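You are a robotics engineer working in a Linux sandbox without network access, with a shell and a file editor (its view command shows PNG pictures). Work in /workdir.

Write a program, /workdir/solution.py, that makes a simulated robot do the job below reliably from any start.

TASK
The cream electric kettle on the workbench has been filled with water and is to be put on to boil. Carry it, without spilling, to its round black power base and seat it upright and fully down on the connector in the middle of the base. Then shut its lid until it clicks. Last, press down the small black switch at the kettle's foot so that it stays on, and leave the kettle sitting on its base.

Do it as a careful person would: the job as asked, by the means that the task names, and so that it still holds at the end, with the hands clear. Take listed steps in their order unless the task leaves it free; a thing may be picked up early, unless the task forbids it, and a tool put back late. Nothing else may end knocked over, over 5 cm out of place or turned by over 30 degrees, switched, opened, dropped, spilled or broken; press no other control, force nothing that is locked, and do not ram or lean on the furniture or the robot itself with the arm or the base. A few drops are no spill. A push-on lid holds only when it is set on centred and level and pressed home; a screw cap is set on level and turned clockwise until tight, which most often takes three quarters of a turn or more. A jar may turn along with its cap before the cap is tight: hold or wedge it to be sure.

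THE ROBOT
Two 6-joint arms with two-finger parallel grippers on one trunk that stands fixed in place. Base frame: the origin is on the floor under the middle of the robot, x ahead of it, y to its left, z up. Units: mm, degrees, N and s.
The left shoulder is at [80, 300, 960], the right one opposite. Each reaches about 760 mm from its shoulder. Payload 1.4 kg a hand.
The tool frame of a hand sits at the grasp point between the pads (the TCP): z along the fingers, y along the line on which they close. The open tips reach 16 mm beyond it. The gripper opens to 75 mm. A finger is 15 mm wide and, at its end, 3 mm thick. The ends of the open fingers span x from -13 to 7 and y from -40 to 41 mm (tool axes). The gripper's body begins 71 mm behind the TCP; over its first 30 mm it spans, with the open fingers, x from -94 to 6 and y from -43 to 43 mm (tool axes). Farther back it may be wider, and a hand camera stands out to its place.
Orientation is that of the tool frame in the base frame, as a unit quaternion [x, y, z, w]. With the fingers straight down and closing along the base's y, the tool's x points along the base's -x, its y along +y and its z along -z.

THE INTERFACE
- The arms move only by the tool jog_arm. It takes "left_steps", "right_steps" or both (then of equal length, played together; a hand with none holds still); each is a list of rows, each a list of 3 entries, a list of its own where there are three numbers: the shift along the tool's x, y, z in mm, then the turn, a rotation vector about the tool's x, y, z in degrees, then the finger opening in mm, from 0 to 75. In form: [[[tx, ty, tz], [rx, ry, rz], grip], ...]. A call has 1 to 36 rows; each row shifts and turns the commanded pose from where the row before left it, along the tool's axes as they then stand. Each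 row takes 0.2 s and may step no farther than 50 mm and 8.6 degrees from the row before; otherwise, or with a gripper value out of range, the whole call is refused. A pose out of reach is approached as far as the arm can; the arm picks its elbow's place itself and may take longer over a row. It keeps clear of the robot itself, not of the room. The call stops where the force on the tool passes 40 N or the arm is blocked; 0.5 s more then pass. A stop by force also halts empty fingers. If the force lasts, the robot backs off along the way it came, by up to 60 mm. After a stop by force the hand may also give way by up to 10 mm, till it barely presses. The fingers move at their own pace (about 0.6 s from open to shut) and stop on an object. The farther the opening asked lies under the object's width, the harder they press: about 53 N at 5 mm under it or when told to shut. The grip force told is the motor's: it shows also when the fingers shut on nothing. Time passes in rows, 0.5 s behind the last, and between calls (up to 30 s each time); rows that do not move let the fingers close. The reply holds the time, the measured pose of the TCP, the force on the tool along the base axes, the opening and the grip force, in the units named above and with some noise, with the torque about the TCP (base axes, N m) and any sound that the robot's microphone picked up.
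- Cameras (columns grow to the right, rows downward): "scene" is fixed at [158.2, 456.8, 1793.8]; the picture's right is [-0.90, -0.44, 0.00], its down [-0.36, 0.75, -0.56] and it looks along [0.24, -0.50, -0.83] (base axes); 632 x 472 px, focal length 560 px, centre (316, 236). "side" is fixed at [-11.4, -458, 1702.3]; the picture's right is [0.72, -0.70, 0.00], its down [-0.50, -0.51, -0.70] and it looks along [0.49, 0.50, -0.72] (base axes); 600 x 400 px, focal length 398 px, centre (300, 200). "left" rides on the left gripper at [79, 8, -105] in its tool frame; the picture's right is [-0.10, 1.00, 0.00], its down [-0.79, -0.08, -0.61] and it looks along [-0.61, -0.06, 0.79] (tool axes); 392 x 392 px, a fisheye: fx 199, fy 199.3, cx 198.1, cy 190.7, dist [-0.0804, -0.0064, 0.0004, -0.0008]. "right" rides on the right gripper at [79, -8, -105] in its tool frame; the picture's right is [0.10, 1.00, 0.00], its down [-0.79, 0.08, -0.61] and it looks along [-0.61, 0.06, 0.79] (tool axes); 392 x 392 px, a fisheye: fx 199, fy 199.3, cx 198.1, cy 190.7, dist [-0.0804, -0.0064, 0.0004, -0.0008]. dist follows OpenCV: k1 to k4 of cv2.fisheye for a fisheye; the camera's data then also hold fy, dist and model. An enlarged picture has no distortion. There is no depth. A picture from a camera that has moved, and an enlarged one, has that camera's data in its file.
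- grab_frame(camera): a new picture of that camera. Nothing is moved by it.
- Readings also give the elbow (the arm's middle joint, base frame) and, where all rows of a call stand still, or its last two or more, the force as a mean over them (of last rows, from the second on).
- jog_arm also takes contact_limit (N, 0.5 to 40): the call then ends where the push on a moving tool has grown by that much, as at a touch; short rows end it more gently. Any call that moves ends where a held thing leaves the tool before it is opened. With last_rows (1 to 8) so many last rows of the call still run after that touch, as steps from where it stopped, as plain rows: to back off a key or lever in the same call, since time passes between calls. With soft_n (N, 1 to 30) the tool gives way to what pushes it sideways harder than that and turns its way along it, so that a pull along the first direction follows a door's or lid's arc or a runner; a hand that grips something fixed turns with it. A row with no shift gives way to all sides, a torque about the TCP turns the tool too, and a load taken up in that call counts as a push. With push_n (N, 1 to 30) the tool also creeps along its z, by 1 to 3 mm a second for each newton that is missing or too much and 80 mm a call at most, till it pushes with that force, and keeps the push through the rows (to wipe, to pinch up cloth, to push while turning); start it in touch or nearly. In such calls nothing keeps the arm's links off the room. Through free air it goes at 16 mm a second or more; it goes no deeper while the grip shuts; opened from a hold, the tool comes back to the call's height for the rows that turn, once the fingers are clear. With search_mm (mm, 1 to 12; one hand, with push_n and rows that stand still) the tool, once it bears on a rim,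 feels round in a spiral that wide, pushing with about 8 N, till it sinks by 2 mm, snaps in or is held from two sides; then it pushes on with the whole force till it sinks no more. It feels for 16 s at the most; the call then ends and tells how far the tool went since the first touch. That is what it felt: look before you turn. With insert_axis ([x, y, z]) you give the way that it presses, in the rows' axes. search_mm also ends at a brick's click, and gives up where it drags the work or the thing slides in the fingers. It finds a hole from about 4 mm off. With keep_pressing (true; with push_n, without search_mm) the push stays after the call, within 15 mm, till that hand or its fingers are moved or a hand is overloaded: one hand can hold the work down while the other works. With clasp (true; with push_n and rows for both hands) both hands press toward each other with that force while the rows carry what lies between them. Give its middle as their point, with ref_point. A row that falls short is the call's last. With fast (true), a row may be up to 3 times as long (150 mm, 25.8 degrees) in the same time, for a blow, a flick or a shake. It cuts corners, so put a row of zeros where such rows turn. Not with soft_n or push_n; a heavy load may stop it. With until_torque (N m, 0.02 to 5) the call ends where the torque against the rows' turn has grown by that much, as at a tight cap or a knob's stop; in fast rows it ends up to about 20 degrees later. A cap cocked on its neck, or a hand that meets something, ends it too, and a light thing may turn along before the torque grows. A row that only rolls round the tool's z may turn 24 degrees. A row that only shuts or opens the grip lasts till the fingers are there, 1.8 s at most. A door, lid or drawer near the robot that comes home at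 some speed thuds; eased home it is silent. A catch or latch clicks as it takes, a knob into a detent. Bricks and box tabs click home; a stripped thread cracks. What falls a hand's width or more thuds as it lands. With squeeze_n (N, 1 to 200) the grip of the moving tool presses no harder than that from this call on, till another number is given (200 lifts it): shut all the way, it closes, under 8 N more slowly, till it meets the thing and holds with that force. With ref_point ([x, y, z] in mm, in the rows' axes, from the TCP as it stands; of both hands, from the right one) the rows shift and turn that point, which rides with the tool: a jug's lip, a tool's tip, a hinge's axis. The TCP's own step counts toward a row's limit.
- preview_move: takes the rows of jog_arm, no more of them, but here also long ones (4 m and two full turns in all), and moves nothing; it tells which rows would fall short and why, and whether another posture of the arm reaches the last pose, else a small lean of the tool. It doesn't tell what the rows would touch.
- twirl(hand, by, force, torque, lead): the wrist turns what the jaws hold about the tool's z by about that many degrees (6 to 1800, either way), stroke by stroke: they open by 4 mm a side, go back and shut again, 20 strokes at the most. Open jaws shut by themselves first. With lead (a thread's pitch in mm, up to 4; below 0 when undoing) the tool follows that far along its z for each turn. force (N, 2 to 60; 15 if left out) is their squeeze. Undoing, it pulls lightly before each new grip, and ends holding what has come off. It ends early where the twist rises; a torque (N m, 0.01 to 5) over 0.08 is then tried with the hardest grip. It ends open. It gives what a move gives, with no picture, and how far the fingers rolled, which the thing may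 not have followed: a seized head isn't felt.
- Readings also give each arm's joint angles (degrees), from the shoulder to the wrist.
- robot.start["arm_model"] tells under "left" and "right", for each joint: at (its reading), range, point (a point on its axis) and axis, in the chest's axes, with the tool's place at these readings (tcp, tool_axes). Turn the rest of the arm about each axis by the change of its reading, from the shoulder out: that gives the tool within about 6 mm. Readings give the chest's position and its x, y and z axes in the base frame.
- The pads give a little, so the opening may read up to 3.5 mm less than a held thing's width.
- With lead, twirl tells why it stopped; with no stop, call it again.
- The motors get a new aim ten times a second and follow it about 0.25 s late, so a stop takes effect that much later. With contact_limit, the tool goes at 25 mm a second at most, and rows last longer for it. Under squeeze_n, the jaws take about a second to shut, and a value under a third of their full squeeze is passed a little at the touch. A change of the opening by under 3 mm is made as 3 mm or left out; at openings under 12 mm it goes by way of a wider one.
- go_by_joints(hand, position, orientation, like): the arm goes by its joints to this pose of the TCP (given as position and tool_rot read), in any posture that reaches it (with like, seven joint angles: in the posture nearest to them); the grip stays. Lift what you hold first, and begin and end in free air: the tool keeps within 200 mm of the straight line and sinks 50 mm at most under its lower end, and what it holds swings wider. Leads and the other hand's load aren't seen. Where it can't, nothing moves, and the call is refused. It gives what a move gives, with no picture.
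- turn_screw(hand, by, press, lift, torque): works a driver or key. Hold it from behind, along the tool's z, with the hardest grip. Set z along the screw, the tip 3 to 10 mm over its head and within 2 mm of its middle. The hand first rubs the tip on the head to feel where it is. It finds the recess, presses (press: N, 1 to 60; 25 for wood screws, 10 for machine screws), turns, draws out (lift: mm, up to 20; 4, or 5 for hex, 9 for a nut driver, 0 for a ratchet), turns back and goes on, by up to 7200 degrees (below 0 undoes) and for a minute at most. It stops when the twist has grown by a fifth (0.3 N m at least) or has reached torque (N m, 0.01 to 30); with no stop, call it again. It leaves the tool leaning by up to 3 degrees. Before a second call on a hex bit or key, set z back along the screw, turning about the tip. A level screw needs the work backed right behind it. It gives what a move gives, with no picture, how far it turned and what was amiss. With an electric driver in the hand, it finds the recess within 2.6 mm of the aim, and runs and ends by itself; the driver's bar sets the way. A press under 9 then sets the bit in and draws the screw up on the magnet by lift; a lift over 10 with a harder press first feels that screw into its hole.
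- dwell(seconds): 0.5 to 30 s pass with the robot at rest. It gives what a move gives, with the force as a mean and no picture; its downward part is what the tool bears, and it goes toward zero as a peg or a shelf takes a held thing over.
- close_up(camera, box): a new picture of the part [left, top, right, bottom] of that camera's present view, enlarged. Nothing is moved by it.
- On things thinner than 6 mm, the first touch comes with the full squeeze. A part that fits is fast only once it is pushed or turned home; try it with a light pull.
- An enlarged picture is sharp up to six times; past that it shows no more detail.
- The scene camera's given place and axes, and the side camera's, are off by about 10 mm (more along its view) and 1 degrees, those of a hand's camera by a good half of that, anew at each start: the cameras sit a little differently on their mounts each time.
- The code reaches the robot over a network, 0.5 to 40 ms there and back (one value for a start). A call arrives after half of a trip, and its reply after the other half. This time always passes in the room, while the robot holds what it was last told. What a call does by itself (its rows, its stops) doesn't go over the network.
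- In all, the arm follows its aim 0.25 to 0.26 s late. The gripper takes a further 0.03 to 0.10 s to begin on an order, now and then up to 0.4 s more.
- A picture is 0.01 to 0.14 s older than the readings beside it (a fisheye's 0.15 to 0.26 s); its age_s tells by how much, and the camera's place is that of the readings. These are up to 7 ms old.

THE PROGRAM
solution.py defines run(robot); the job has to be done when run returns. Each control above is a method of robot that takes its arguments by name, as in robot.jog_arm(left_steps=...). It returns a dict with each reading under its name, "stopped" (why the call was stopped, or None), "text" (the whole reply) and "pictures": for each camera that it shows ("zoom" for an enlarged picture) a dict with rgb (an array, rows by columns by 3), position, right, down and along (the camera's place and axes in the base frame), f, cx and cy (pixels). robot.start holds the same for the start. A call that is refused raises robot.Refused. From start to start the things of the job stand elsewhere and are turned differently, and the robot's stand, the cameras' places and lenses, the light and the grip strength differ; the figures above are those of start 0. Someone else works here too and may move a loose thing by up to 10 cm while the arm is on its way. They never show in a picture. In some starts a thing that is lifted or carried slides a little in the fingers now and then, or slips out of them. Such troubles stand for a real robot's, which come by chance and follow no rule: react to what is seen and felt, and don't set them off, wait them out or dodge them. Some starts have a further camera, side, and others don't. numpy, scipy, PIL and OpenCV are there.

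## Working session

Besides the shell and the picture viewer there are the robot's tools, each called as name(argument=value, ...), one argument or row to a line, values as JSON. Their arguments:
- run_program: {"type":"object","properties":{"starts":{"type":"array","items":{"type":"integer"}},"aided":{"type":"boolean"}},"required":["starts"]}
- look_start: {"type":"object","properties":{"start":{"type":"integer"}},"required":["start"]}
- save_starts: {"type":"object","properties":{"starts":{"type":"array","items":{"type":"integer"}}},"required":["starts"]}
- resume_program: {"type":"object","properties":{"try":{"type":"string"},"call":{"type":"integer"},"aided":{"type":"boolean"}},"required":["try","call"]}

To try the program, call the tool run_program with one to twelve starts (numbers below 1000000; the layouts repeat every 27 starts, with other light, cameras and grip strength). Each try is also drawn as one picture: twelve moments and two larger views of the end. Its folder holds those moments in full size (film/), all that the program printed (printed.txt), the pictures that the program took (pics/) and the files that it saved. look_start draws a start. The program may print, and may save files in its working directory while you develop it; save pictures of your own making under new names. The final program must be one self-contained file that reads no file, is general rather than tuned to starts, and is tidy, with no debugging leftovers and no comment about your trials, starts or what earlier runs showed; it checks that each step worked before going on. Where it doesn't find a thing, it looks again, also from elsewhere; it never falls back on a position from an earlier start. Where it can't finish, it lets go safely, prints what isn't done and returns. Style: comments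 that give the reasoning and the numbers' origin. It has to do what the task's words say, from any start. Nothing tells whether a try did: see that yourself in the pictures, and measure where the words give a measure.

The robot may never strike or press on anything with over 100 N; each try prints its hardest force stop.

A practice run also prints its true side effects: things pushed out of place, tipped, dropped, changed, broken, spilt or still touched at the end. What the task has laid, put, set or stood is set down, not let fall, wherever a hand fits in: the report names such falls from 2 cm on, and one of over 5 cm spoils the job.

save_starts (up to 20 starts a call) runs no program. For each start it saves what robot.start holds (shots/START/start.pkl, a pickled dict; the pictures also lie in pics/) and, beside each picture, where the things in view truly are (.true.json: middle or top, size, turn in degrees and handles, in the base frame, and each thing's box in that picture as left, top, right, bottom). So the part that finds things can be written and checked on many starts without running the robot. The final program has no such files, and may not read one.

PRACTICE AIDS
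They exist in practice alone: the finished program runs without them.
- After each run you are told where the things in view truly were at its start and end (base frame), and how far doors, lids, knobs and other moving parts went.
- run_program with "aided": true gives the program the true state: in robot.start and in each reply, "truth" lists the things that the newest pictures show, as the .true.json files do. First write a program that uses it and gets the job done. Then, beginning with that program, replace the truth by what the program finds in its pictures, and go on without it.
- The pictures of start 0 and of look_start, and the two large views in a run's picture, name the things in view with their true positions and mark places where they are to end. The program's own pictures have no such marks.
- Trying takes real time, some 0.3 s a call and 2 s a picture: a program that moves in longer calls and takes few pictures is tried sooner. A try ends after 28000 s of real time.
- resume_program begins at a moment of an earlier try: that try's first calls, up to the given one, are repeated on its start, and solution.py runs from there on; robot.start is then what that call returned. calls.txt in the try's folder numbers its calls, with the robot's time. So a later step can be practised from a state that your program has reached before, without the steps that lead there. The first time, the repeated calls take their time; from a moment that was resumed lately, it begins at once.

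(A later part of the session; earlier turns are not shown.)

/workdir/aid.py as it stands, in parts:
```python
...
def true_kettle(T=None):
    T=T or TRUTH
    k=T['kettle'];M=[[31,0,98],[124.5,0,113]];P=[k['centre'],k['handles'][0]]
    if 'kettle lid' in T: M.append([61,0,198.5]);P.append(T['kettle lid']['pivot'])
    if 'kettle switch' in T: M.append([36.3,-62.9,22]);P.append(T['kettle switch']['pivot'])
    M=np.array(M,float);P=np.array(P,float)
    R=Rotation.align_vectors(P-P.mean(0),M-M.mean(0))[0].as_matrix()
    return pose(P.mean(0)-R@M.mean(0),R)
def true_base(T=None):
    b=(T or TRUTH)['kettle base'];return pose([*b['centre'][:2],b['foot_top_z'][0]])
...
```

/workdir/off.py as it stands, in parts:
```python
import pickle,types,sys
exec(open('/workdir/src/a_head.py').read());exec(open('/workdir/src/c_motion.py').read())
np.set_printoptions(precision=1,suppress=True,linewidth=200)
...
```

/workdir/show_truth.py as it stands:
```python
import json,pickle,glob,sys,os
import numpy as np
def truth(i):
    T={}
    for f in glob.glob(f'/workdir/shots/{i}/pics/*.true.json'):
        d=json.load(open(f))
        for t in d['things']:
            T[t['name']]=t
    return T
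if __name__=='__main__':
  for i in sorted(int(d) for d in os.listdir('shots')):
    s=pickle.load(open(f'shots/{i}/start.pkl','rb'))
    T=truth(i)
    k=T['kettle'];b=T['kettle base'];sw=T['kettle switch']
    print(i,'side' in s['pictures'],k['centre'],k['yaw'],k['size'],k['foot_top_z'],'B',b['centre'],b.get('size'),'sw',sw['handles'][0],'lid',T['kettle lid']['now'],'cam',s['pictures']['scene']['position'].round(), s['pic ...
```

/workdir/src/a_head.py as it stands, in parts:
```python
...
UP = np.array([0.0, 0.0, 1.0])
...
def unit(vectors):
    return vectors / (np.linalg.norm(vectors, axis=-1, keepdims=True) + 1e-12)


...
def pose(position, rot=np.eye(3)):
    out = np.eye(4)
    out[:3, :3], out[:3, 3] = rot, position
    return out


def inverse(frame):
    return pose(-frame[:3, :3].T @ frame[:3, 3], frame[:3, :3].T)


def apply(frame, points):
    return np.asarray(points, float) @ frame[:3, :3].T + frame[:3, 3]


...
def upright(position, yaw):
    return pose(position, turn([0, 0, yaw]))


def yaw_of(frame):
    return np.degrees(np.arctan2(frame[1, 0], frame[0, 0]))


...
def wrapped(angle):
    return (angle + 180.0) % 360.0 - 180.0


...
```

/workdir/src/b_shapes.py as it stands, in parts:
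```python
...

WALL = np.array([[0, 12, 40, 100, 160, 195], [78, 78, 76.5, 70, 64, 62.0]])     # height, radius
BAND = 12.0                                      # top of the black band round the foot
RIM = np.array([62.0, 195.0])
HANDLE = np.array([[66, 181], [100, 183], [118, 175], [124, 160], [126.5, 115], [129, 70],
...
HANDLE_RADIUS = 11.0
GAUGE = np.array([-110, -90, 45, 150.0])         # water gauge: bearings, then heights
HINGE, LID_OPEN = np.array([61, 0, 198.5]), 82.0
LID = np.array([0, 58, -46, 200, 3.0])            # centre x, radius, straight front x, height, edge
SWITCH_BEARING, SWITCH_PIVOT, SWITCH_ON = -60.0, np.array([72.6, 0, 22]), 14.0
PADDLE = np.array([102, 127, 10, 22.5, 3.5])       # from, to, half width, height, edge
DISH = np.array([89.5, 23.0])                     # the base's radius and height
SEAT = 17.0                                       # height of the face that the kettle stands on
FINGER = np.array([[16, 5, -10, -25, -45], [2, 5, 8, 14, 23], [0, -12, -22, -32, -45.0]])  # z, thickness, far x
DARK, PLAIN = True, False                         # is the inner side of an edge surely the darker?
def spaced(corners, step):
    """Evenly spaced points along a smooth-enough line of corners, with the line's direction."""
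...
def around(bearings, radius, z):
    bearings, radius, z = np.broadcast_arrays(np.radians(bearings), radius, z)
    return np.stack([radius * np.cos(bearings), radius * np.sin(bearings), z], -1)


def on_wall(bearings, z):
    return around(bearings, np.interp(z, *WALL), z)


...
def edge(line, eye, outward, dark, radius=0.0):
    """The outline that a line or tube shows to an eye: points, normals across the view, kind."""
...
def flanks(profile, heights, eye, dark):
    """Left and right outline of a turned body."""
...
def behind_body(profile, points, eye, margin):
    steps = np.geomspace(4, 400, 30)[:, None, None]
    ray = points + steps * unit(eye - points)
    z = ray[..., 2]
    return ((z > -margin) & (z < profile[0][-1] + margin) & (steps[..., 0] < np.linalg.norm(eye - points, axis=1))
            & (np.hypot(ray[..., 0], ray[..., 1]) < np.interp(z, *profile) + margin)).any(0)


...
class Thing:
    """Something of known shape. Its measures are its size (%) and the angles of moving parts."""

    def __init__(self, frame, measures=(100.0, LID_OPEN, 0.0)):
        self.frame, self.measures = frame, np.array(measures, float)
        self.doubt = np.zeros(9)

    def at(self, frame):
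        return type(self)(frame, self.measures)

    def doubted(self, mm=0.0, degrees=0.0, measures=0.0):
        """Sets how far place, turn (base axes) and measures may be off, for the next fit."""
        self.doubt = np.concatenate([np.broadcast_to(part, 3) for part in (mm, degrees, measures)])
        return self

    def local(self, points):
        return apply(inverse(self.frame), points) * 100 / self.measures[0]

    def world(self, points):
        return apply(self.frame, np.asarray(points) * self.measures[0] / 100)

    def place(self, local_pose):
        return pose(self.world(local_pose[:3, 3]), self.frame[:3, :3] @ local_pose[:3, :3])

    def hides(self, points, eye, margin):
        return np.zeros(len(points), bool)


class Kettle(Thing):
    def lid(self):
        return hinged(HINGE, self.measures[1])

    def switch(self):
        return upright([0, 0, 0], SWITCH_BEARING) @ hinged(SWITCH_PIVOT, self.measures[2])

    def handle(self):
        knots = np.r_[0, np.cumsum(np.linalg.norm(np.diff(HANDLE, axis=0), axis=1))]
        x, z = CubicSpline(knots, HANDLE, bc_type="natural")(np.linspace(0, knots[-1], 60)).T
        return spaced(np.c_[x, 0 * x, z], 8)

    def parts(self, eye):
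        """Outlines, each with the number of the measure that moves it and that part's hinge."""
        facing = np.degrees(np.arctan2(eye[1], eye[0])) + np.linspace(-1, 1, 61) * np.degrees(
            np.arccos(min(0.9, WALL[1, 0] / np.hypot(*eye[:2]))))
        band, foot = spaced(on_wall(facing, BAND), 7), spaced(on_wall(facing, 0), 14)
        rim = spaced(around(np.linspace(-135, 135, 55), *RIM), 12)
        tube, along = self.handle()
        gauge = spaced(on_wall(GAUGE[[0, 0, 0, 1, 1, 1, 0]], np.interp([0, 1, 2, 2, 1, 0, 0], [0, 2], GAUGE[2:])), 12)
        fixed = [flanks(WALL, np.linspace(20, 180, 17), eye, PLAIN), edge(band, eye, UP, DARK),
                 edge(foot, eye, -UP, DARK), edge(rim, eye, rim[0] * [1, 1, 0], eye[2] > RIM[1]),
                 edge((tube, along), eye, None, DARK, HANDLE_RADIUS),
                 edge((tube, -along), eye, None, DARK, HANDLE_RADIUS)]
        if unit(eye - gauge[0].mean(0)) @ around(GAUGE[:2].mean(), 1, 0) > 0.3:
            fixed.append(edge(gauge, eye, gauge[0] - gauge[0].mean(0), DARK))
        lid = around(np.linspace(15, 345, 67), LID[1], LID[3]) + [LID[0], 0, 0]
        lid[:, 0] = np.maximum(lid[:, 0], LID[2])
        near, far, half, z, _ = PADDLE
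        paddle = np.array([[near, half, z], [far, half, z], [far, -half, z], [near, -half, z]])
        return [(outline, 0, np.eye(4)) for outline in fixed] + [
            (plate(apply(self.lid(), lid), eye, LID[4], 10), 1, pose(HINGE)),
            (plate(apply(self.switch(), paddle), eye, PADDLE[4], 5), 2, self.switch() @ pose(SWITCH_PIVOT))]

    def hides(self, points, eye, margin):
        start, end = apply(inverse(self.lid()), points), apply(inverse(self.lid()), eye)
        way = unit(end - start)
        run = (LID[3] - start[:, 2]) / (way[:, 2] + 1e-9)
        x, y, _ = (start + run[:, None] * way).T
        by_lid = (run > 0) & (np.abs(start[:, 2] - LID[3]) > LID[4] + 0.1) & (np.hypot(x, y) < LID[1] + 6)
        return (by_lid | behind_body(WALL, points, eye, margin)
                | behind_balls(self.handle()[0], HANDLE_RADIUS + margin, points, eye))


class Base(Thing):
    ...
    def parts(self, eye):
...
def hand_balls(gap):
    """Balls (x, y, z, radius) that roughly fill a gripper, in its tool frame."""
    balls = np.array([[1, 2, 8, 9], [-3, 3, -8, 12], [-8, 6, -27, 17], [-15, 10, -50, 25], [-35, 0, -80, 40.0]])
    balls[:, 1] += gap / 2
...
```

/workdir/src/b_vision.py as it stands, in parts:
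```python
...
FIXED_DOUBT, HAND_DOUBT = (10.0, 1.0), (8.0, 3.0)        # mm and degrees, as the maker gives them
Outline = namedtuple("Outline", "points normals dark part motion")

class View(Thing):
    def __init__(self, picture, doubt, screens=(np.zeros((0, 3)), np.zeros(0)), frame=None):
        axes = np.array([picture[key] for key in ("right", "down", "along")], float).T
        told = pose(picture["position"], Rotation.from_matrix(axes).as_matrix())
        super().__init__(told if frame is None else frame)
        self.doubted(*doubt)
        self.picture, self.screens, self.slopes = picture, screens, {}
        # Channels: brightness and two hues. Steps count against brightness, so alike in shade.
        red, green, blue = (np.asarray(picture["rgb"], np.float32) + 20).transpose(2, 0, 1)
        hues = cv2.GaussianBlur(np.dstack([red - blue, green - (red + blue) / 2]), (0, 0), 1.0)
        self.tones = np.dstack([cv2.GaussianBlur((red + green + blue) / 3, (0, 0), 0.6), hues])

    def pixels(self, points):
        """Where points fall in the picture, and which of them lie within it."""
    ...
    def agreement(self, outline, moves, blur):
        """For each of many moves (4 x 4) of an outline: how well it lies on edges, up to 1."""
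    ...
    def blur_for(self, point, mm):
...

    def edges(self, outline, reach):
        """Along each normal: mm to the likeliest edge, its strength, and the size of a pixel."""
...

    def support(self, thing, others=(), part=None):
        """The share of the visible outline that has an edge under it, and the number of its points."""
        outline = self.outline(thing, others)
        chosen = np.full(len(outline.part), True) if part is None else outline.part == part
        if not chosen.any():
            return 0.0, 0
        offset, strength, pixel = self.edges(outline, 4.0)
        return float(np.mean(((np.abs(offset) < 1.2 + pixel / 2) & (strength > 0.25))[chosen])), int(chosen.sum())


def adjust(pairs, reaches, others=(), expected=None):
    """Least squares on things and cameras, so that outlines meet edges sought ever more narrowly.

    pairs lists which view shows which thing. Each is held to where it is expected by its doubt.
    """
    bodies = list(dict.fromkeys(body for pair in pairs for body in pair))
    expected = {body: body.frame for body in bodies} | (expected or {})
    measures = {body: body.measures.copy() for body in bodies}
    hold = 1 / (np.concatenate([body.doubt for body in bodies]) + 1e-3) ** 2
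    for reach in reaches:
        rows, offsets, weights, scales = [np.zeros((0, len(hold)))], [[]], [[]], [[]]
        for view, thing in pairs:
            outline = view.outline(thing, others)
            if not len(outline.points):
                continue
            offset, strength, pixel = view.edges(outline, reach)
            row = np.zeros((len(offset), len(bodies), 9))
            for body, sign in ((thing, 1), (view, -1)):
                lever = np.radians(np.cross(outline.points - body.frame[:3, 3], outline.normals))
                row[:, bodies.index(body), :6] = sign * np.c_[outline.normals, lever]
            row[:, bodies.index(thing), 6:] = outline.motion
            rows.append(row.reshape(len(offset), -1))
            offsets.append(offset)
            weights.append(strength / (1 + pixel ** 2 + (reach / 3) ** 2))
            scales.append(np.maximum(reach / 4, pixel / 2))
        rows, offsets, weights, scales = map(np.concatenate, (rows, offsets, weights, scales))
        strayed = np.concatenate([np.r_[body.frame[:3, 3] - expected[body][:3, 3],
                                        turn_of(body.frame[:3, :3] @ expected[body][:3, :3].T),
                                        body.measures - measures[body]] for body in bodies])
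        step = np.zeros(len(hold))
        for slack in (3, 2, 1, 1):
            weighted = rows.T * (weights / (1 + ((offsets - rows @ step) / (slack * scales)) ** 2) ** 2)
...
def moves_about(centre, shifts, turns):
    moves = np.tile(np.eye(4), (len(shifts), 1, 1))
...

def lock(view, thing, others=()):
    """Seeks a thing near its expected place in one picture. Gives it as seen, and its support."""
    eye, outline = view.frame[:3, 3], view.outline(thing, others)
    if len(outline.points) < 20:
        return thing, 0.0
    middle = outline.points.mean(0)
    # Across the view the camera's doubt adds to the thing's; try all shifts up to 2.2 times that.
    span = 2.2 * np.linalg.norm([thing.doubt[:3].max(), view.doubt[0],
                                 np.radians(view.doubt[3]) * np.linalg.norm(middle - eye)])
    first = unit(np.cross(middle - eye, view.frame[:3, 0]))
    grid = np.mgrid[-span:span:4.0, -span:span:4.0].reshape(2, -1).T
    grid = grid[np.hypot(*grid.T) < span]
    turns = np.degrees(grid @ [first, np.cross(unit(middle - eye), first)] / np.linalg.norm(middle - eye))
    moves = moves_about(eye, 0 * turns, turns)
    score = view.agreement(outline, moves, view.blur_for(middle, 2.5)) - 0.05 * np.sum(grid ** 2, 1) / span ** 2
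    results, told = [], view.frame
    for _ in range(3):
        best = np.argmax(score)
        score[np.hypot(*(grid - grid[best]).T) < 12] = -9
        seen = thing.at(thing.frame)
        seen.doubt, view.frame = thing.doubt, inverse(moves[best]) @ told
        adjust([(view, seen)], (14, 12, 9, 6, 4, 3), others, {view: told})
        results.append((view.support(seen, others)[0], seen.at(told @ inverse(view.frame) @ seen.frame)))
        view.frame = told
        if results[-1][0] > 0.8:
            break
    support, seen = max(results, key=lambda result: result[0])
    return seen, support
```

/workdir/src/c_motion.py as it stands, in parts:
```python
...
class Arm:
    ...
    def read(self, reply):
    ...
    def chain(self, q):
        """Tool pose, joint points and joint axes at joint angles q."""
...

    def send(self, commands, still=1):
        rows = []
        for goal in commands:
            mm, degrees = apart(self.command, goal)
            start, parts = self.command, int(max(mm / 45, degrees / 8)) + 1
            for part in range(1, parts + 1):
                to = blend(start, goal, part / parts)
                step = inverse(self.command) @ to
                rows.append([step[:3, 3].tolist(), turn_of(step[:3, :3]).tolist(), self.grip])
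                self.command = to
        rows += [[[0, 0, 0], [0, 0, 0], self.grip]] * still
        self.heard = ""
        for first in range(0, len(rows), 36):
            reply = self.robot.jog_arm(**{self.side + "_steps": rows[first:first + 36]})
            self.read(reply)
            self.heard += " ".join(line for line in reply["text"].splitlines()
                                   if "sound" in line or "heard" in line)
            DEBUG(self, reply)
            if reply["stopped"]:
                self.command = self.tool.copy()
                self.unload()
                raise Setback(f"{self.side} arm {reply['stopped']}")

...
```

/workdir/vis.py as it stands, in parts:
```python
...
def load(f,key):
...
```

View /workdir/v/a.png

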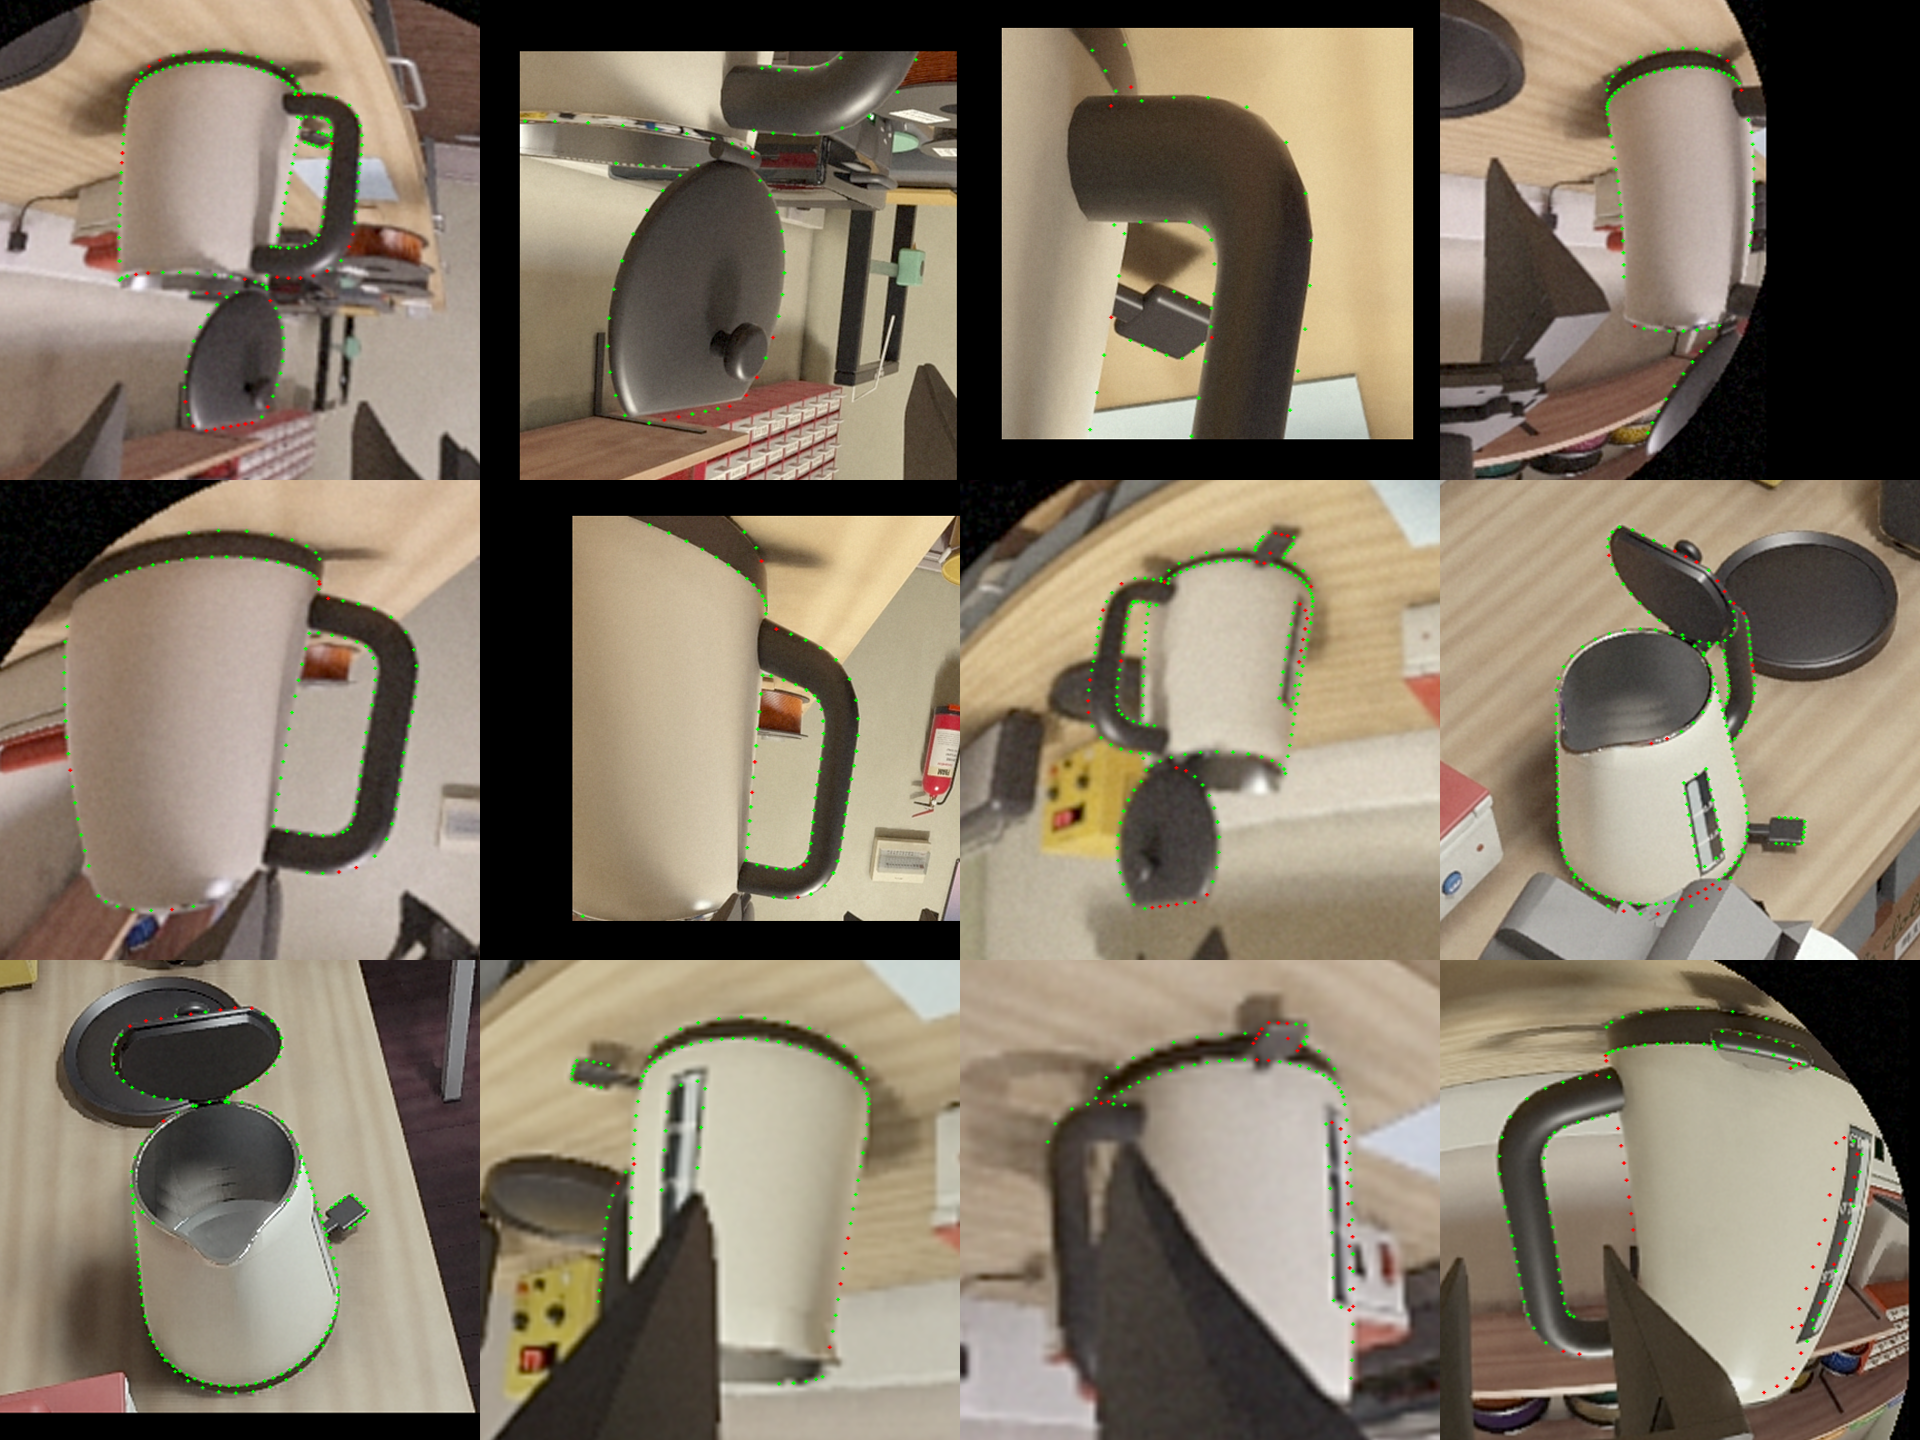

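```bash
cd /workdir && python3 - <<'E'
import re
s=open('src/b_shapes.py').read()
s=s.replace("[[0, 12, 40, 100, 160, 195], [78, 78, 76.5, 70, 64, 62.0]]","[[0, 12, 35, 100, 160, 195], [76.8, 78.5, 78, 70.6, 63.8, 59.5]]")
s=s.replace("BAND = 12.0","BAND = 17.2").replace("[62.0, 195.0]","[59.5, 195.6]")
s=re.sub(r"HANDLE = np.array\(.*?\]\]\)","HANDLE = np.array([[66, 179.5], [99.5, 181], [116, 173], [121.5, 159], [124.3, 114.5], [126.3, 70.3],\n                   [119, 53], [100.3, 44], [80, 40]])",s,flags=re.S)
s=s.replace("[-110, -90, 45, 150.0]","[-112, -92, 44, 145.5]").replace("[0, 58, -46, 200, 3.0]","[-2, 54.4, -42.5, 198, 3.9]").replace("[102, 127, 10, 22.5, 3.5]","[102, 124, 10.6, 23, 2.4]")
open('src/b_shapes.py','w').write(s)
s=open('src/b_vision.py').read()
a=s.index("    results, told = [], view.frame");b=s.index("    support, seen = max(results")
s=s[:a]+'''    results, told = [], view.frame
    for _ in range(3):
        best = np.argmax(score)
        score[np.hypot(*(grid - grid[best]).T) < 12] = -9
        for twist in thing.twists:
            seen = thing.at(thing.frame @ upright([0, 0, 0], twist))
            seen.doubt, view.frame = thing.doubt, inverse(moves[best]) @ told
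            adjust([(view, seen)], (14, 12, 9, 6, 4, 3), others, {view: told, seen: thing.frame})
            results.append((view.support(seen, others)[0], seen.at(told @ inverse(view.frame) @ seen.frame)))
        view.frame = told
        if max(result[0] for result in results) > 0.8:
            break
'''+s[b:]
open('src/b_vision.py','w').write(s)
s=open('src/b_shapes.py').read()
s=s.replace('''of moving parts."""

''','''of moving parts."""

    twists = (0,)

''')
s=s.replace('''class Kettle(Thing):
''','''class Kettle(Thing):
    twists = (0, -7, 7)                           # fits begin at several yaws: the gauge's stripes mislead

''')
open('src/b_shapes.py','w').write(s)
E
(python3 shapefit.py k | tail -11) ; python3 shapefit.py b | tail -4; cp v/a.png v/b.png; python3 shapefit.py f | tail -12; python3 -c "
import cv2,numpy as np
cv2.imwrite('v/a.png',cv2.resize(np.vstack([cv2.imread('v/b.png')[:960],cv2.imread('v/a.png')[:960]]),None,fx=.75,fy=.75,interpolation=cv2.INTER_AREA))"
```

```text
2 0.884 0.28
2 0.885 0.16
WALL = [[0.0, 12.0, 35.0, 100.0, 160.0, 195.0], [76.7, 78.7, 77.8, 70.5, 63.8, 58.6]]
BAND = 16.8
RIM = [59.2, 196.0]
HANDLE_RADIUS = 11.0
HANDLE = [[66.2, 178.3], [99.3, 180.0], [115.0, 172.0], [120.7, 158.8], [124.0, 114.4], [125.8, 70.5], [119.2, 53.2], [100.6, 43.2], [80.3, 38.7]]
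GAUGE = [-111.9, -92.0, 42.7, 144.4]
LID = [-1.7, 52.9, -38.8, 198.0, 5.1]
PADDLE = [102.0, 124.0, 10.8, 22.4, 2.2]
camera offsets [-0.5 -0.6 -1.4] [3.9 3.2 8. ]
2 0.869 0.05
2 0.87 0.03
DISH = [89.5, 22.2]
camera offsets [0.1 1.3 1.4] [3.  2.5 5.2]
80
5 0.872 1.9
5 0.871 0.62
4 0.871 0.26
4 0.871 0.26
3 0.871 0.25
3 0.87 0.24
2 0.87 0.38
2 0.87 0.34
FINGER = [[16.9, 5.0, -10.0, -25.0, -45.0], [1.7, 4.5, 6.9, 12.9, 21.2], [-1.8, -13.9, -24.0, -33.3, -47.3]]
camera offsets [0.3 0.5 0.3] [3.4 2.9 5.8]
```

View /workdir/v/a.png

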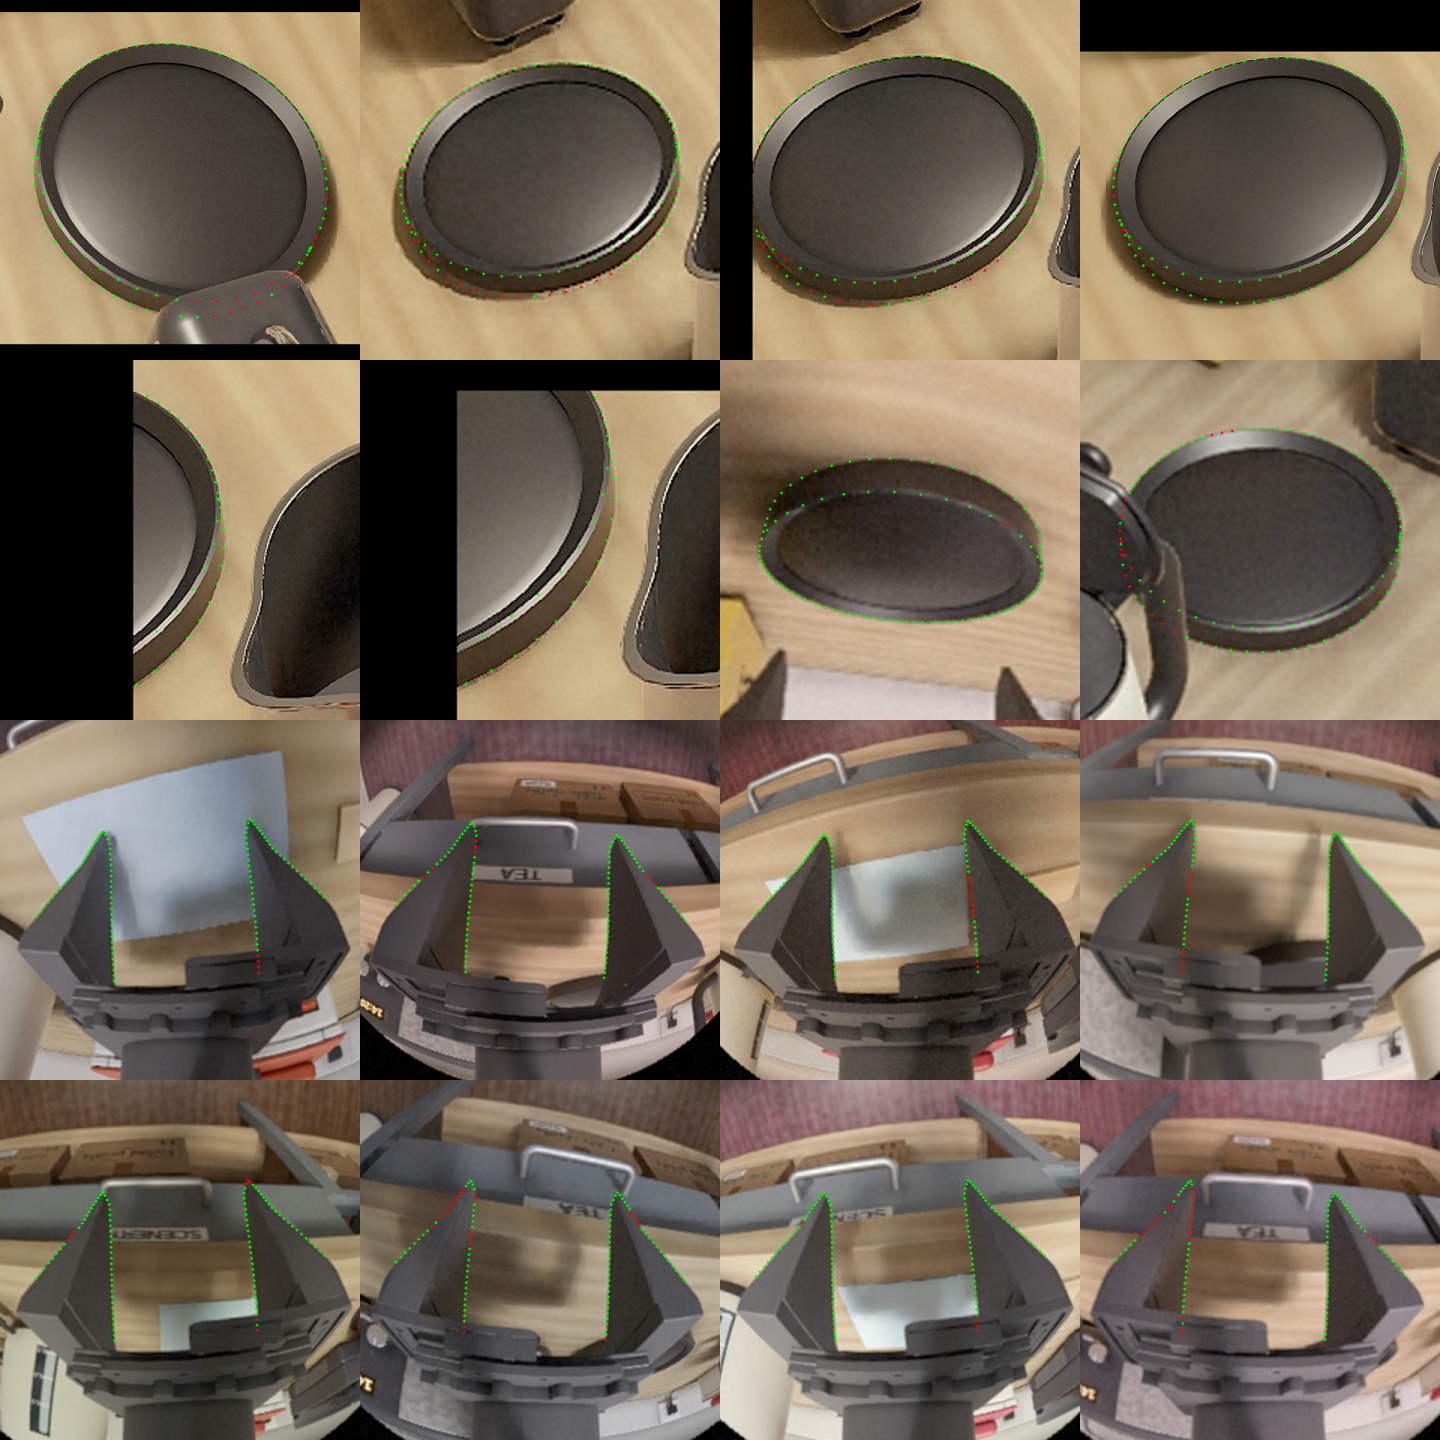

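```bash
cd /workdir && python3 - <<'E'
s=open('src/b_shapes.py').read()
s=s.replace("[89.5, 23.0]","[89.5, 22.4]").replace("[[16, 5, -10, -25, -45], [2, 5, 8, 14, 23], [0, -12, -22, -32, -45.0]]","[[17, 5, -10, -25, -40], [1.7, 4.5, 7, 13, 19], [-2, -14, -24, -33.3, -44]]")
s=s.replace('''class Kettle(Thing):
    twists''','''class Pot(Thing):
    """What the kettle shows alike from every side."""

    def parts(self, eye):
        facing = np.degrees(np.arctan2(eye[1], eye[0])) + np.linspace(-1, 1, 61) * np.degrees(
            np.arccos(min(0.9, WALL[1, 0] / np.hypot(*eye[:2]))))
        band, foot = spaced(on_wall(facing, BAND), 7), spaced(on_wall(facing, 0), 14)
        rim = spaced(around(np.linspace(-135, 135, 55), *RIM), 12)
        return [(outline, 0, np.eye(4)) for outline in (
            flanks(WALL, np.linspace(22, 180, 17), eye, PLAIN), edge(band, eye, UP, DARK),
            edge(foot, eye, -UP, DARK), edge(rim, eye, rim[0] * [1, 1, 0], eye[2] > RIM[1]))]

    def hides(self, points, eye, margin):
        return behind_body(WALL, points, eye, margin)


class Kettle(Pot):
    twists''')
a=s.index('''        facing = ''',s.index('class Kettle'));b=s.index("        tube, along")
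s=s[:a]+s[b:]
a=s.index("        fixed = [flanks");b=s.index("        if unit(eye - gauge")
s=s[:a]+"        fixed = [edge((tube, way * along), eye, None, DARK, HANDLE_RADIUS) for way in (1, -1)]\n"+s[b:]
s=s.replace("        return [(outline, 0, np.eye(4)) for outline in fixed] + [","        return super().parts(eye) + [(outline, 0, np.eye(4)) for outline in fixed] + [")
s=s.replace("(by_lid | behind_body(WALL, points, eye, margin)","(by_lid | super().hides(points, eye, margin)")
open('src/b_shapes.py','w').write(s)

s=open('src/b_vision.py').read()
s=s.replace("def adjust(pairs, reaches, others=(), expected=None):","def adjust(pairs, reaches, others=(), expected=None, sightings=None):")
s=s.replace('''Each is held to where it is expected by its doubt.
''','''Each is held to where it is expected by its doubt.
    With sightings (for each pair, the thing's pose in the camera's frame) these stand in for edges.
''')
s=s.replace('''            offset, strength, pixel = view.edges(outline, reach)
            row =''','''            offset, strength, pixel = view.edges(outline, reach)
            if sightings:
                sighted = apply(view.frame @ sightings[view, thing] @ inverse(thing.frame), outline.points)
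                offset, strength = np.sum((sighted - outline.points) * outline.normals, 1), 1.0
            row =''')
s=s.replace("weights.append(strength / (1 + pixel ** 2 + (reach / 3) ** 2))","weights.append(strength / (1 + pixel ** 2 + (0 if sightings else reach / 3) ** 2))")
a=s.index("    def support(");b=s.index("def adjust(")
s=s[:a]+'''    def support(self, thing, others=(), part=None):
        """How well the visible outline, or that of one part, lies on edges, and its number of points."""
        outline = self.outline(thing, others)
        if part is not None:
            outline = Outline(*(each[outline.part == part] for each in outline))
        if not len(outline.part):
            return 0.0, 0
        offset, strength, pixel = self.edges(outline, 4.0)
        near = strength / (1 + (offset / (0.8 + pixel / 2)) ** 2)
        along = self.agreement(outline, np.eye(4)[None], self.blur_for(outline.points.mean(0), 1.0))[0]
        return (near.mean() + along) / 2, len(near)


'''+s[b:]
s=s.replace("for result in results) > 0.8:","for result in results) > SURE + 0.1:")
s=s.replace("Outline = namedtuple","SURE = 0.36                                              # support that clutter does not reach\nOutline = namedtuple")
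s+='''

def evidence(view, thing, others=()):
    seen, support = lock(view, thing, others)
    return max(0.0, support - SURE + 0.06) * np.sqrt(len(view.outline(seen, others).part))


def search(views, thing, others=()):
    """Seeks a thing that stands anywhere within reach on the bench; gives None if it isn't seen."""
    grid = np.mgrid[330:830:8.0, -440:440:8.0].reshape(2, -1).T
    spots = np.c_[grid, np.full(len(grid), thing.frame[2, 3])]
    candidates = []
    for view in views:
        # A round thing that is turned with the line of sight shows the same outline at every spot.
        bearings = np.degrees(np.arctan2(*(view.frame[:2, 3] - grid).T[::-1]))
        in_view = view.pixels(spots)[1]
        if not in_view.any():
            continue
        middle = np.argmin(np.linalg.norm(grid - grid[in_view].mean(0), axis=1))
        sample = (Pot if isinstance(thing, Pot) else Base)(upright(spots[middle], bearings[middle]), thing.measures)
        screens, view.screens = view.screens, NO_SCREENS
        outline, view.screens = view.outline(sample), screens
        blur = view.blur_for(spots[middle], 3.0)
        score = view.agreement(outline, moves_about(spots[middle], spots - spots[middle],
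                                                    np.outer(bearings - bearings[middle], UP)), blur)
        for _ in range(4):
            spot = spots[np.argmax(score)]
            score[np.linalg.norm(spots - spot, axis=1) < 40] = -9
            near = spots[np.linalg.norm(spots - spot, axis=1) < 17] - spot
            tried = []
            for yaw in range(0, 360, 8) if isinstance(thing, Pot) else [0]:
                fit = view.agreement(view.outline(thing.at(upright(spot, yaw)), others),
                                     moves_about(spot, near, 0 * near), blur)
                tried.append((fit.max(), yaw, np.argmax(fit)))
            _, yaw, shift = max(tried)
            found = thing.at(upright(spot + near[shift], yaw)).doubted([5, 5, 8], [0, 0, 6])
            candidates.append((evidence(view, found, others), found))
    best = sorted((each for each in candidates if each[0] > 0), key=lambda each: -each[0])[:5]
    weighed = [(sum(evidence(view, found.doubted([20, 20, 8], [0, 0, 8]), others) for view in views), found)
               for _, found in best]
    DEBUG_SEARCH(weighed)
    total, found = max(weighed, key=lambda each: each[0], default=(0, None))
    return found if total > 1.2 else None


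def fit(views, things, others):
    """Fits things, and the cameras that see them, to all pictures at once. Gives the pairs used."""
    sightings = {}
    for view in views:
        for thing in things:
            seen, support = lock(view, thing, others)
            if support > SURE:
                sightings[view, thing] = inverse(view.frame) @ seen.frame
    before = {body: (body.frame, body.measures) for body in [*views, *things]}
    expected = {body: frame for body, (frame, _) in before.items()}
    while sightings:
        pairs = list(sightings)
        adjust(pairs, (200, 60, 20), others, expected, sightings)
        adjust(pairs, (8, 5, 4, 3, 2), others, expected)
        supports = [view.support(thing, others)[0] for view, thing in pairs]
        if min(supports) > SURE - 0.04:
            break
        del sightings[pairs[np.argmin(supports)]]
        for body in before:
            body.frame, body.measures = before[body]
    return list(sightings)
'''
s=s.replace("screens=(np.zeros((0, 3)), np.zeros(0))","screens=NO_SCREENS").replace("Outline = namedtuple","NO_SCREENS = np.zeros((0, 3)), np.zeros(0)\nOutline = namedtuple")
open('src/b_vision.py','w').write(s)
s=open('src/c_motion.py').read()
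s=s.replace('''    def send(self''','''    def balls(self, q, tool, gap):
        """Balls (x, y, z, radius) that roughly fill the arm and its hand."""
        joints = self.chain(q)[1]
        links = np.concatenate([np.linspace(a, b, 7) for a, b in zip(joints[1:4], joints[2:5])])
        hand = hand_balls(gap)
        return np.r_[np.c_[links, np.full(len(links), 42)], np.c_[apply(tool, hand[:, :3]), hand[:, 3]]]

    def send(self''')
open('src/c_motion.py','w').write(s)
E
cat > t3.py <<'E'
exec(open('vis.py').read());exec(open('src/c_motion.py').read())
import types
from show_truth import truth
def DEBUG_SEARCH(w): W[:]=w
W=[];ims=[]
for i in range(int(sys.argv[1]),int(sys.argv[2])):
    s=pickle.load(open(f'shots/{i}/start.pkl','rb'));T=truth(i);rb=types.SimpleNamespace(start=s)
    if 'centre' not in T['kettle base']: continue
    B=np.concatenate([a.balls(a.q,a.tool,75) for a in (Arm(rb,'left'),Arm(rb,'right'))])
    vs=[View(s['pictures'][c],FIXED_DOUBT) for c in ('scene','side')]
    for v in vs: v.screens=(apply(inverse(v.frame),B[:,:3]),B[:,3]+12)
    t=time.time();out=[];line=f'{i}'
    for cls,tr in ((Kettle,true_kettle(T)),(Base,true_base(T))):
        k=search(vs,cls(pose([0,0,860])),out)
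        ok=lambda f:np.linalg.norm(f.frame[:2,3]-tr[:2,3])<60 and (cls is Base or abs(wrapped(yaw_of(f.frame)-yaw_of(tr)))<25)
        line+=f' | {cls.__name__} true {max([e for e,f in W if ok(f)],default=0):.1f} false {max([e for e,f in W if not ok(f)],default=0):.1f}'
        if k: out.append(k.doubted([30,30,8],[0,0,10],[2,0,0]))
    pairs=fit(vs,out,out)
    for k in out:
        tr=true_kettle(T) if isinstance(k,Kettle) else true_base(T)
        line+=f' e {(k.frame[:3,3]-tr[:3,3]).round()} {wrapped(yaw_of(k.frame)-yaw_of(tr)):.0f} s {k.measures[0]:.1f}'
    print(line,[round(float(v.support(k,out)[0]),2) for v,k in pairs],f'{time.time()-t:.0f}s')
E
python3 t3.py 0 20 > v/o1.txt & python3 t3.py 20 40 > v/o2.txt; wait; cat v/o1.txt v/o2.txt
```

```text
0 | Kettle true 8.3 false 0.9 | Base true 6.1 false 0.4 e [ 0.  3. -5.] -0 s 99.9 e [-3.  2. -1.] 0 s 99.3 [0.61, 0.65, 0.58, 0.68] 5s
1 | Kettle true 9.0 false 0.0 | Base true 4.0 false 1.3 e [-2.  9.  4.] 0 s 99.7 e [-2. 11.  8.] 0 s 99.8 [0.64, 0.57, 0.61, 0.48] 5s
2 | Kettle true 8.4 false 1.8 | Base true 6.7 false 0.3 e [2. 4. 6.] 1 s 99.8 e [6. 3. 8.] -0 s 100.7 [0.66, 0.74, 0.59, 0.63] 5s
3 | Kettle true 6.7 false 0.0 | Base true 7.7 false 0.6 e [-11.   1.   7.] -0 s 99.5 e [-12.  -0.   8.] -0 s 100.2 [0.6, 0.69, 0.54, 0.75] 4s
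4 | Kettle true 6.5 false 0.0 | Base true 6.1 false 0.4 e [ 4. -5. -8.] 0 s 101.7 e [  8. -11.  -6.] -1 s 101.5 [0.6, 0.65, 0.53, 0.66] 5s
5 | Kettle true 7.1 false 0.9 | Base true 7.0 false 0.8 e [-9. -1. -6.] 0 s 99.8 e [-9. -1. -5.] -0 s 100.1 [0.58, 0.71, 0.58, 0.71] 5s
6 | Kettle true 9.2 false 0.0 | Base true 6.7 false 1.6 e [  6.  -8. -11.] -0 s 99.8 e [  3. -10.  -7.] 0 s 100.3 [0.64, 0.7, 0.64, 0.64] 5s
7 | Kettle true 8.8 false 0.0 | Base true 5.4 false 4.3 e [-7.  3. -1.] -0 s 99.8 e [-8.  2. -0.] 0 s 100.8 [0.65, 0.67, 0.57, 0.59] 5s
8 | Kettle true 7.0 false 0.0 | Base true 4.3 false 1.5 e [-7.  4.  0.] 0 s 100.0 e [-8.  3.  4.] -0 s 99.8 [0.59, 0.53, 0.57, 0.65] 5s
9 | Kettle true 5.7 false 0.0 | Base true 3.6 false 0.3 e [ 6.  2. -2.] -0 s 98.5 e [  6.  -5. -17.] 0 s 103.0 [0.53, 0.44, 0.5, 0.45] 5s
10 | Kettle true 8.6 false 0.0 | Base true 4.3 false 1.1 e [-2.  6. -6.] 1 s 99.4 e [-1.  7. -5.] -0 s 99.4 [0.63, 0.54, 0.58, 0.69] 5s
11 | Kettle true 5.8 false 0.0 | Base true 2.6 false 1.2 e [-3. -7. -1.] 1 s 99.5 e [0. 0. 7.] -0 s 98.0 [0.56, 0.53, 0.54, 0.35] 5s
12 | Kettle true 6.1 false 1.5 | Base true 3.0 false 1.9 e [-3. -3. -4.] 2 s 100.9 e [-3. -5. -5.] 0 s 98.7 [0.51, 0.45, 0.53, 0.44] 5s
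13 | Kettle true 9.2 false 0.2 | Base true 6.6 false 2.6 e [ -7. -10.   4.] 1 s 97.8 e [-9. -7.  7.] -0 s 98.5 [0.62, 0.69, 0.65, 0.6] 5s
14 | Kettle true 6.5 false 0.0 | Base true 6.8 false 1.4 e [  0. -12.   7.] 0 s 100.1 e [  1. -14.   9.] 0 s 101.1 [0.62, 0.61, 0.45, 0.73] 5s
15 | Kettle true 8.3 false 0.0 | Base true 6.3 false 0.2 e [ -4. -10.  -2.] 0 s 101.1 e [ -5. -14.   2.] -0 s 101.5 [0.65, 0.65, 0.59, 0.73] 5s
16 | Kettle true 9.9 false 1.4 | Base true 6.7 false 1.7 e [-0.  7. -7.] 0 s 100.4 e [-1.  6. -6.] -0 s 100.7 [0.67, 0.67, 0.65, 0.64] 5s
17 | Kettle true 6.5 false 0.0 | Base true 5.9 false 0.9 e [-16.  -3.  -2.] 1 s 99.6 e [-16.  -2.   2.] -0 s 99.5 [0.54, 0.48, 0.59, 0.74] 5s
18 | Kettle true 5.8 false 0.0 | Base true 6.2 false 1.2 e [ 2. -5.  7.] 0 s 99.3 e [ 2. -4. 10.] 0 s 100.3 [0.45, 0.62, 0.63, 0.73] 6s
19 | Kettle true 7.8 false 0.0 | Base true 5.6 false 0.7 e [ 5.  5. -1.] 0 s 100.0 e [ 7.  5. -0.] 0 s 100.3 [0.63, 0.62, 0.59, 0.72] 5s
20 | Kettle true 9.0 false 0.0 | Base true 6.5 false 0.7 e [-5. -5.  5.] -0 s 99.3 e [-5. -5.  8.] 1 s 99.8 [0.62, 0.65, 0.64, 0.69] 5s
21 | Kettle true 7.2 false 0.0 | Base true 4.8 false 0.8 e [  8. -12.  -7.] 0 s 100.6 e [ 10. -17.  -6.] 0 s 100.8 [0.62, 0.69, 0.58, 0.54] 5s
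22 | Kettle true 7.2 false 0.0 | Base true 5.8 false 0.7 e [-3.  4. -3.] 1 s 99.6 e [-2.  5. -0.] 0 s 99.6 [0.64, 0.68, 0.53, 0.6] 5s
23 | Kettle true 7.5 false 1.9 | Base true 4.8 false 1.3 e [ 4.  0. -2.] 0 s 100.0 e [ 7. -5. -4.] 0 s 100.1 [0.57, 0.63, 0.63, 0.53] 5s
24 | Kettle true 8.0 false 0.4 | Base true 6.0 false 1.3 e [-4. -4.  4.] 0 s 99.7 e [-4. -6.  6.] 0 s 99.9 [0.6, 0.66, 0.62, 0.67] 5s
25 | Kettle true 8.6 false 0.0 | Base true 4.8 false 1.2 e [-4. -2. -4.] -0 s 100.3 e [-3. -7. -5.] -0 s 100.8 [0.63, 0.62, 0.61, 0.55] 5s
26 | Kettle true 7.7 false 0.0 | Base true 5.0 false 1.1 e [1. 5. 3.] 0 s 99.1 e [1. 3. 3.] -0 s 100.3 [0.57, 0.59, 0.57, 0.59] 5s
27 | Kettle true 7.1 false 0.0 | Base true 7.8 false 0.0 e [ 0. -1. -4.] -1 s 100.6 e [-2. -4. -1.] 0 s 101.2 [0.55, 0.71, 0.58, 0.76] 5s
28 | Kettle true 8.5 false 0.0 | Base true 3.1 false 1.2 e [ 9. -2. 11.] 0 s 100.1 e [9. 2. 1.] -1 s 103.0 [0.59, 0.38, 0.63, 0.63] 5s
29 | Kettle true 7.7 false 0.0 | Base true 6.2 false 0.6 e [ 2. -3.  6.] 0 s 99.6 e [ 3. -4.  7.] 0 s 99.6 [0.61, 0.65, 0.64, 0.67] 5s
30 | Kettle true 5.8 false 0.0 | Base true 6.8 false 0.7 e [-4.  6.  8.] 0 s 98.8 e [-4.  8.  9.] -0 s 99.7 [0.55, 0.64, 0.51, 0.69] 5s
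31 | Kettle true 8.5 false 0.0 | Base true 7.7 false 0.0 e [-9.  0. -8.] 0 s 100.3 e [-8. -0. -4.] 0 s 100.5 [0.65, 0.7, 0.62, 0.73] 5s
32 | Kettle true 8.4 false 0.0 | Base true 7.1 false 1.6 e [-9.  5. -6.] 1 s 100.0 e [-9.  5. -4.] -0 s 99.9 [0.61, 0.7, 0.59, 0.69] 5s
33 | Kettle true 8.5 false 0.0 | Base true 5.2 false 0.8 e [ 3. -6. -9.] 0 s 100.4 e [ 2. -8. -7.] 0 s 100.3 [0.57, 0.55, 0.62, 0.61] 5s
34 | Kettle true 8.9 false 0.0 | Base true 5.7 false 1.0 e [ 2. -2. -1.] -0 s 100.2 e [ 3. -3. -0.] 0 s 100.6 [0.58, 0.65, 0.65, 0.56] 5s
35 | Kettle true 5.5 false 0.0 | Base true 2.9 false 1.9 e [1. 2. 8.] 0 s 97.4 e [0. 6. 2.] 0 s 99.6 [0.54, 0.49, 0.5, 0.48] 5s
36 | Kettle true 8.2 false 0.0 | Base true 6.0 false 0.8 e [-5.  0. -8.] 0 s 100.5 e [-4. -3. -6.] -0 s 100.7 [0.62, 0.62, 0.61, 0.68] 5s
37 | Kettle true 8.1 false 0.0 | Base true 5.5 false 0.4 e [ 1. -7. -6.] 0 s 100.7 e [ 1. -9. -3.] -0 s 100.9 [0.6, 0.59, 0.58, 0.63] 5s
38 | Kettle true 6.4 false 0.0 | Base true 5.2 false 1.3 e [-6.  1.  2.] 0 s 99.3 e [-5.  3.  5.] -0 s 99.2 [0.56, 0.58, 0.56, 0.68] 5s
39 | Kettle true 7.8 false 1.8 | Base true 5.1 false 1.1 e [-8.  1. -5.] -0 s 100.3 e [-8. -1. -1.] -0 s 100.4 [0.63, 0.63, 0.55, 0.61] 5s
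```

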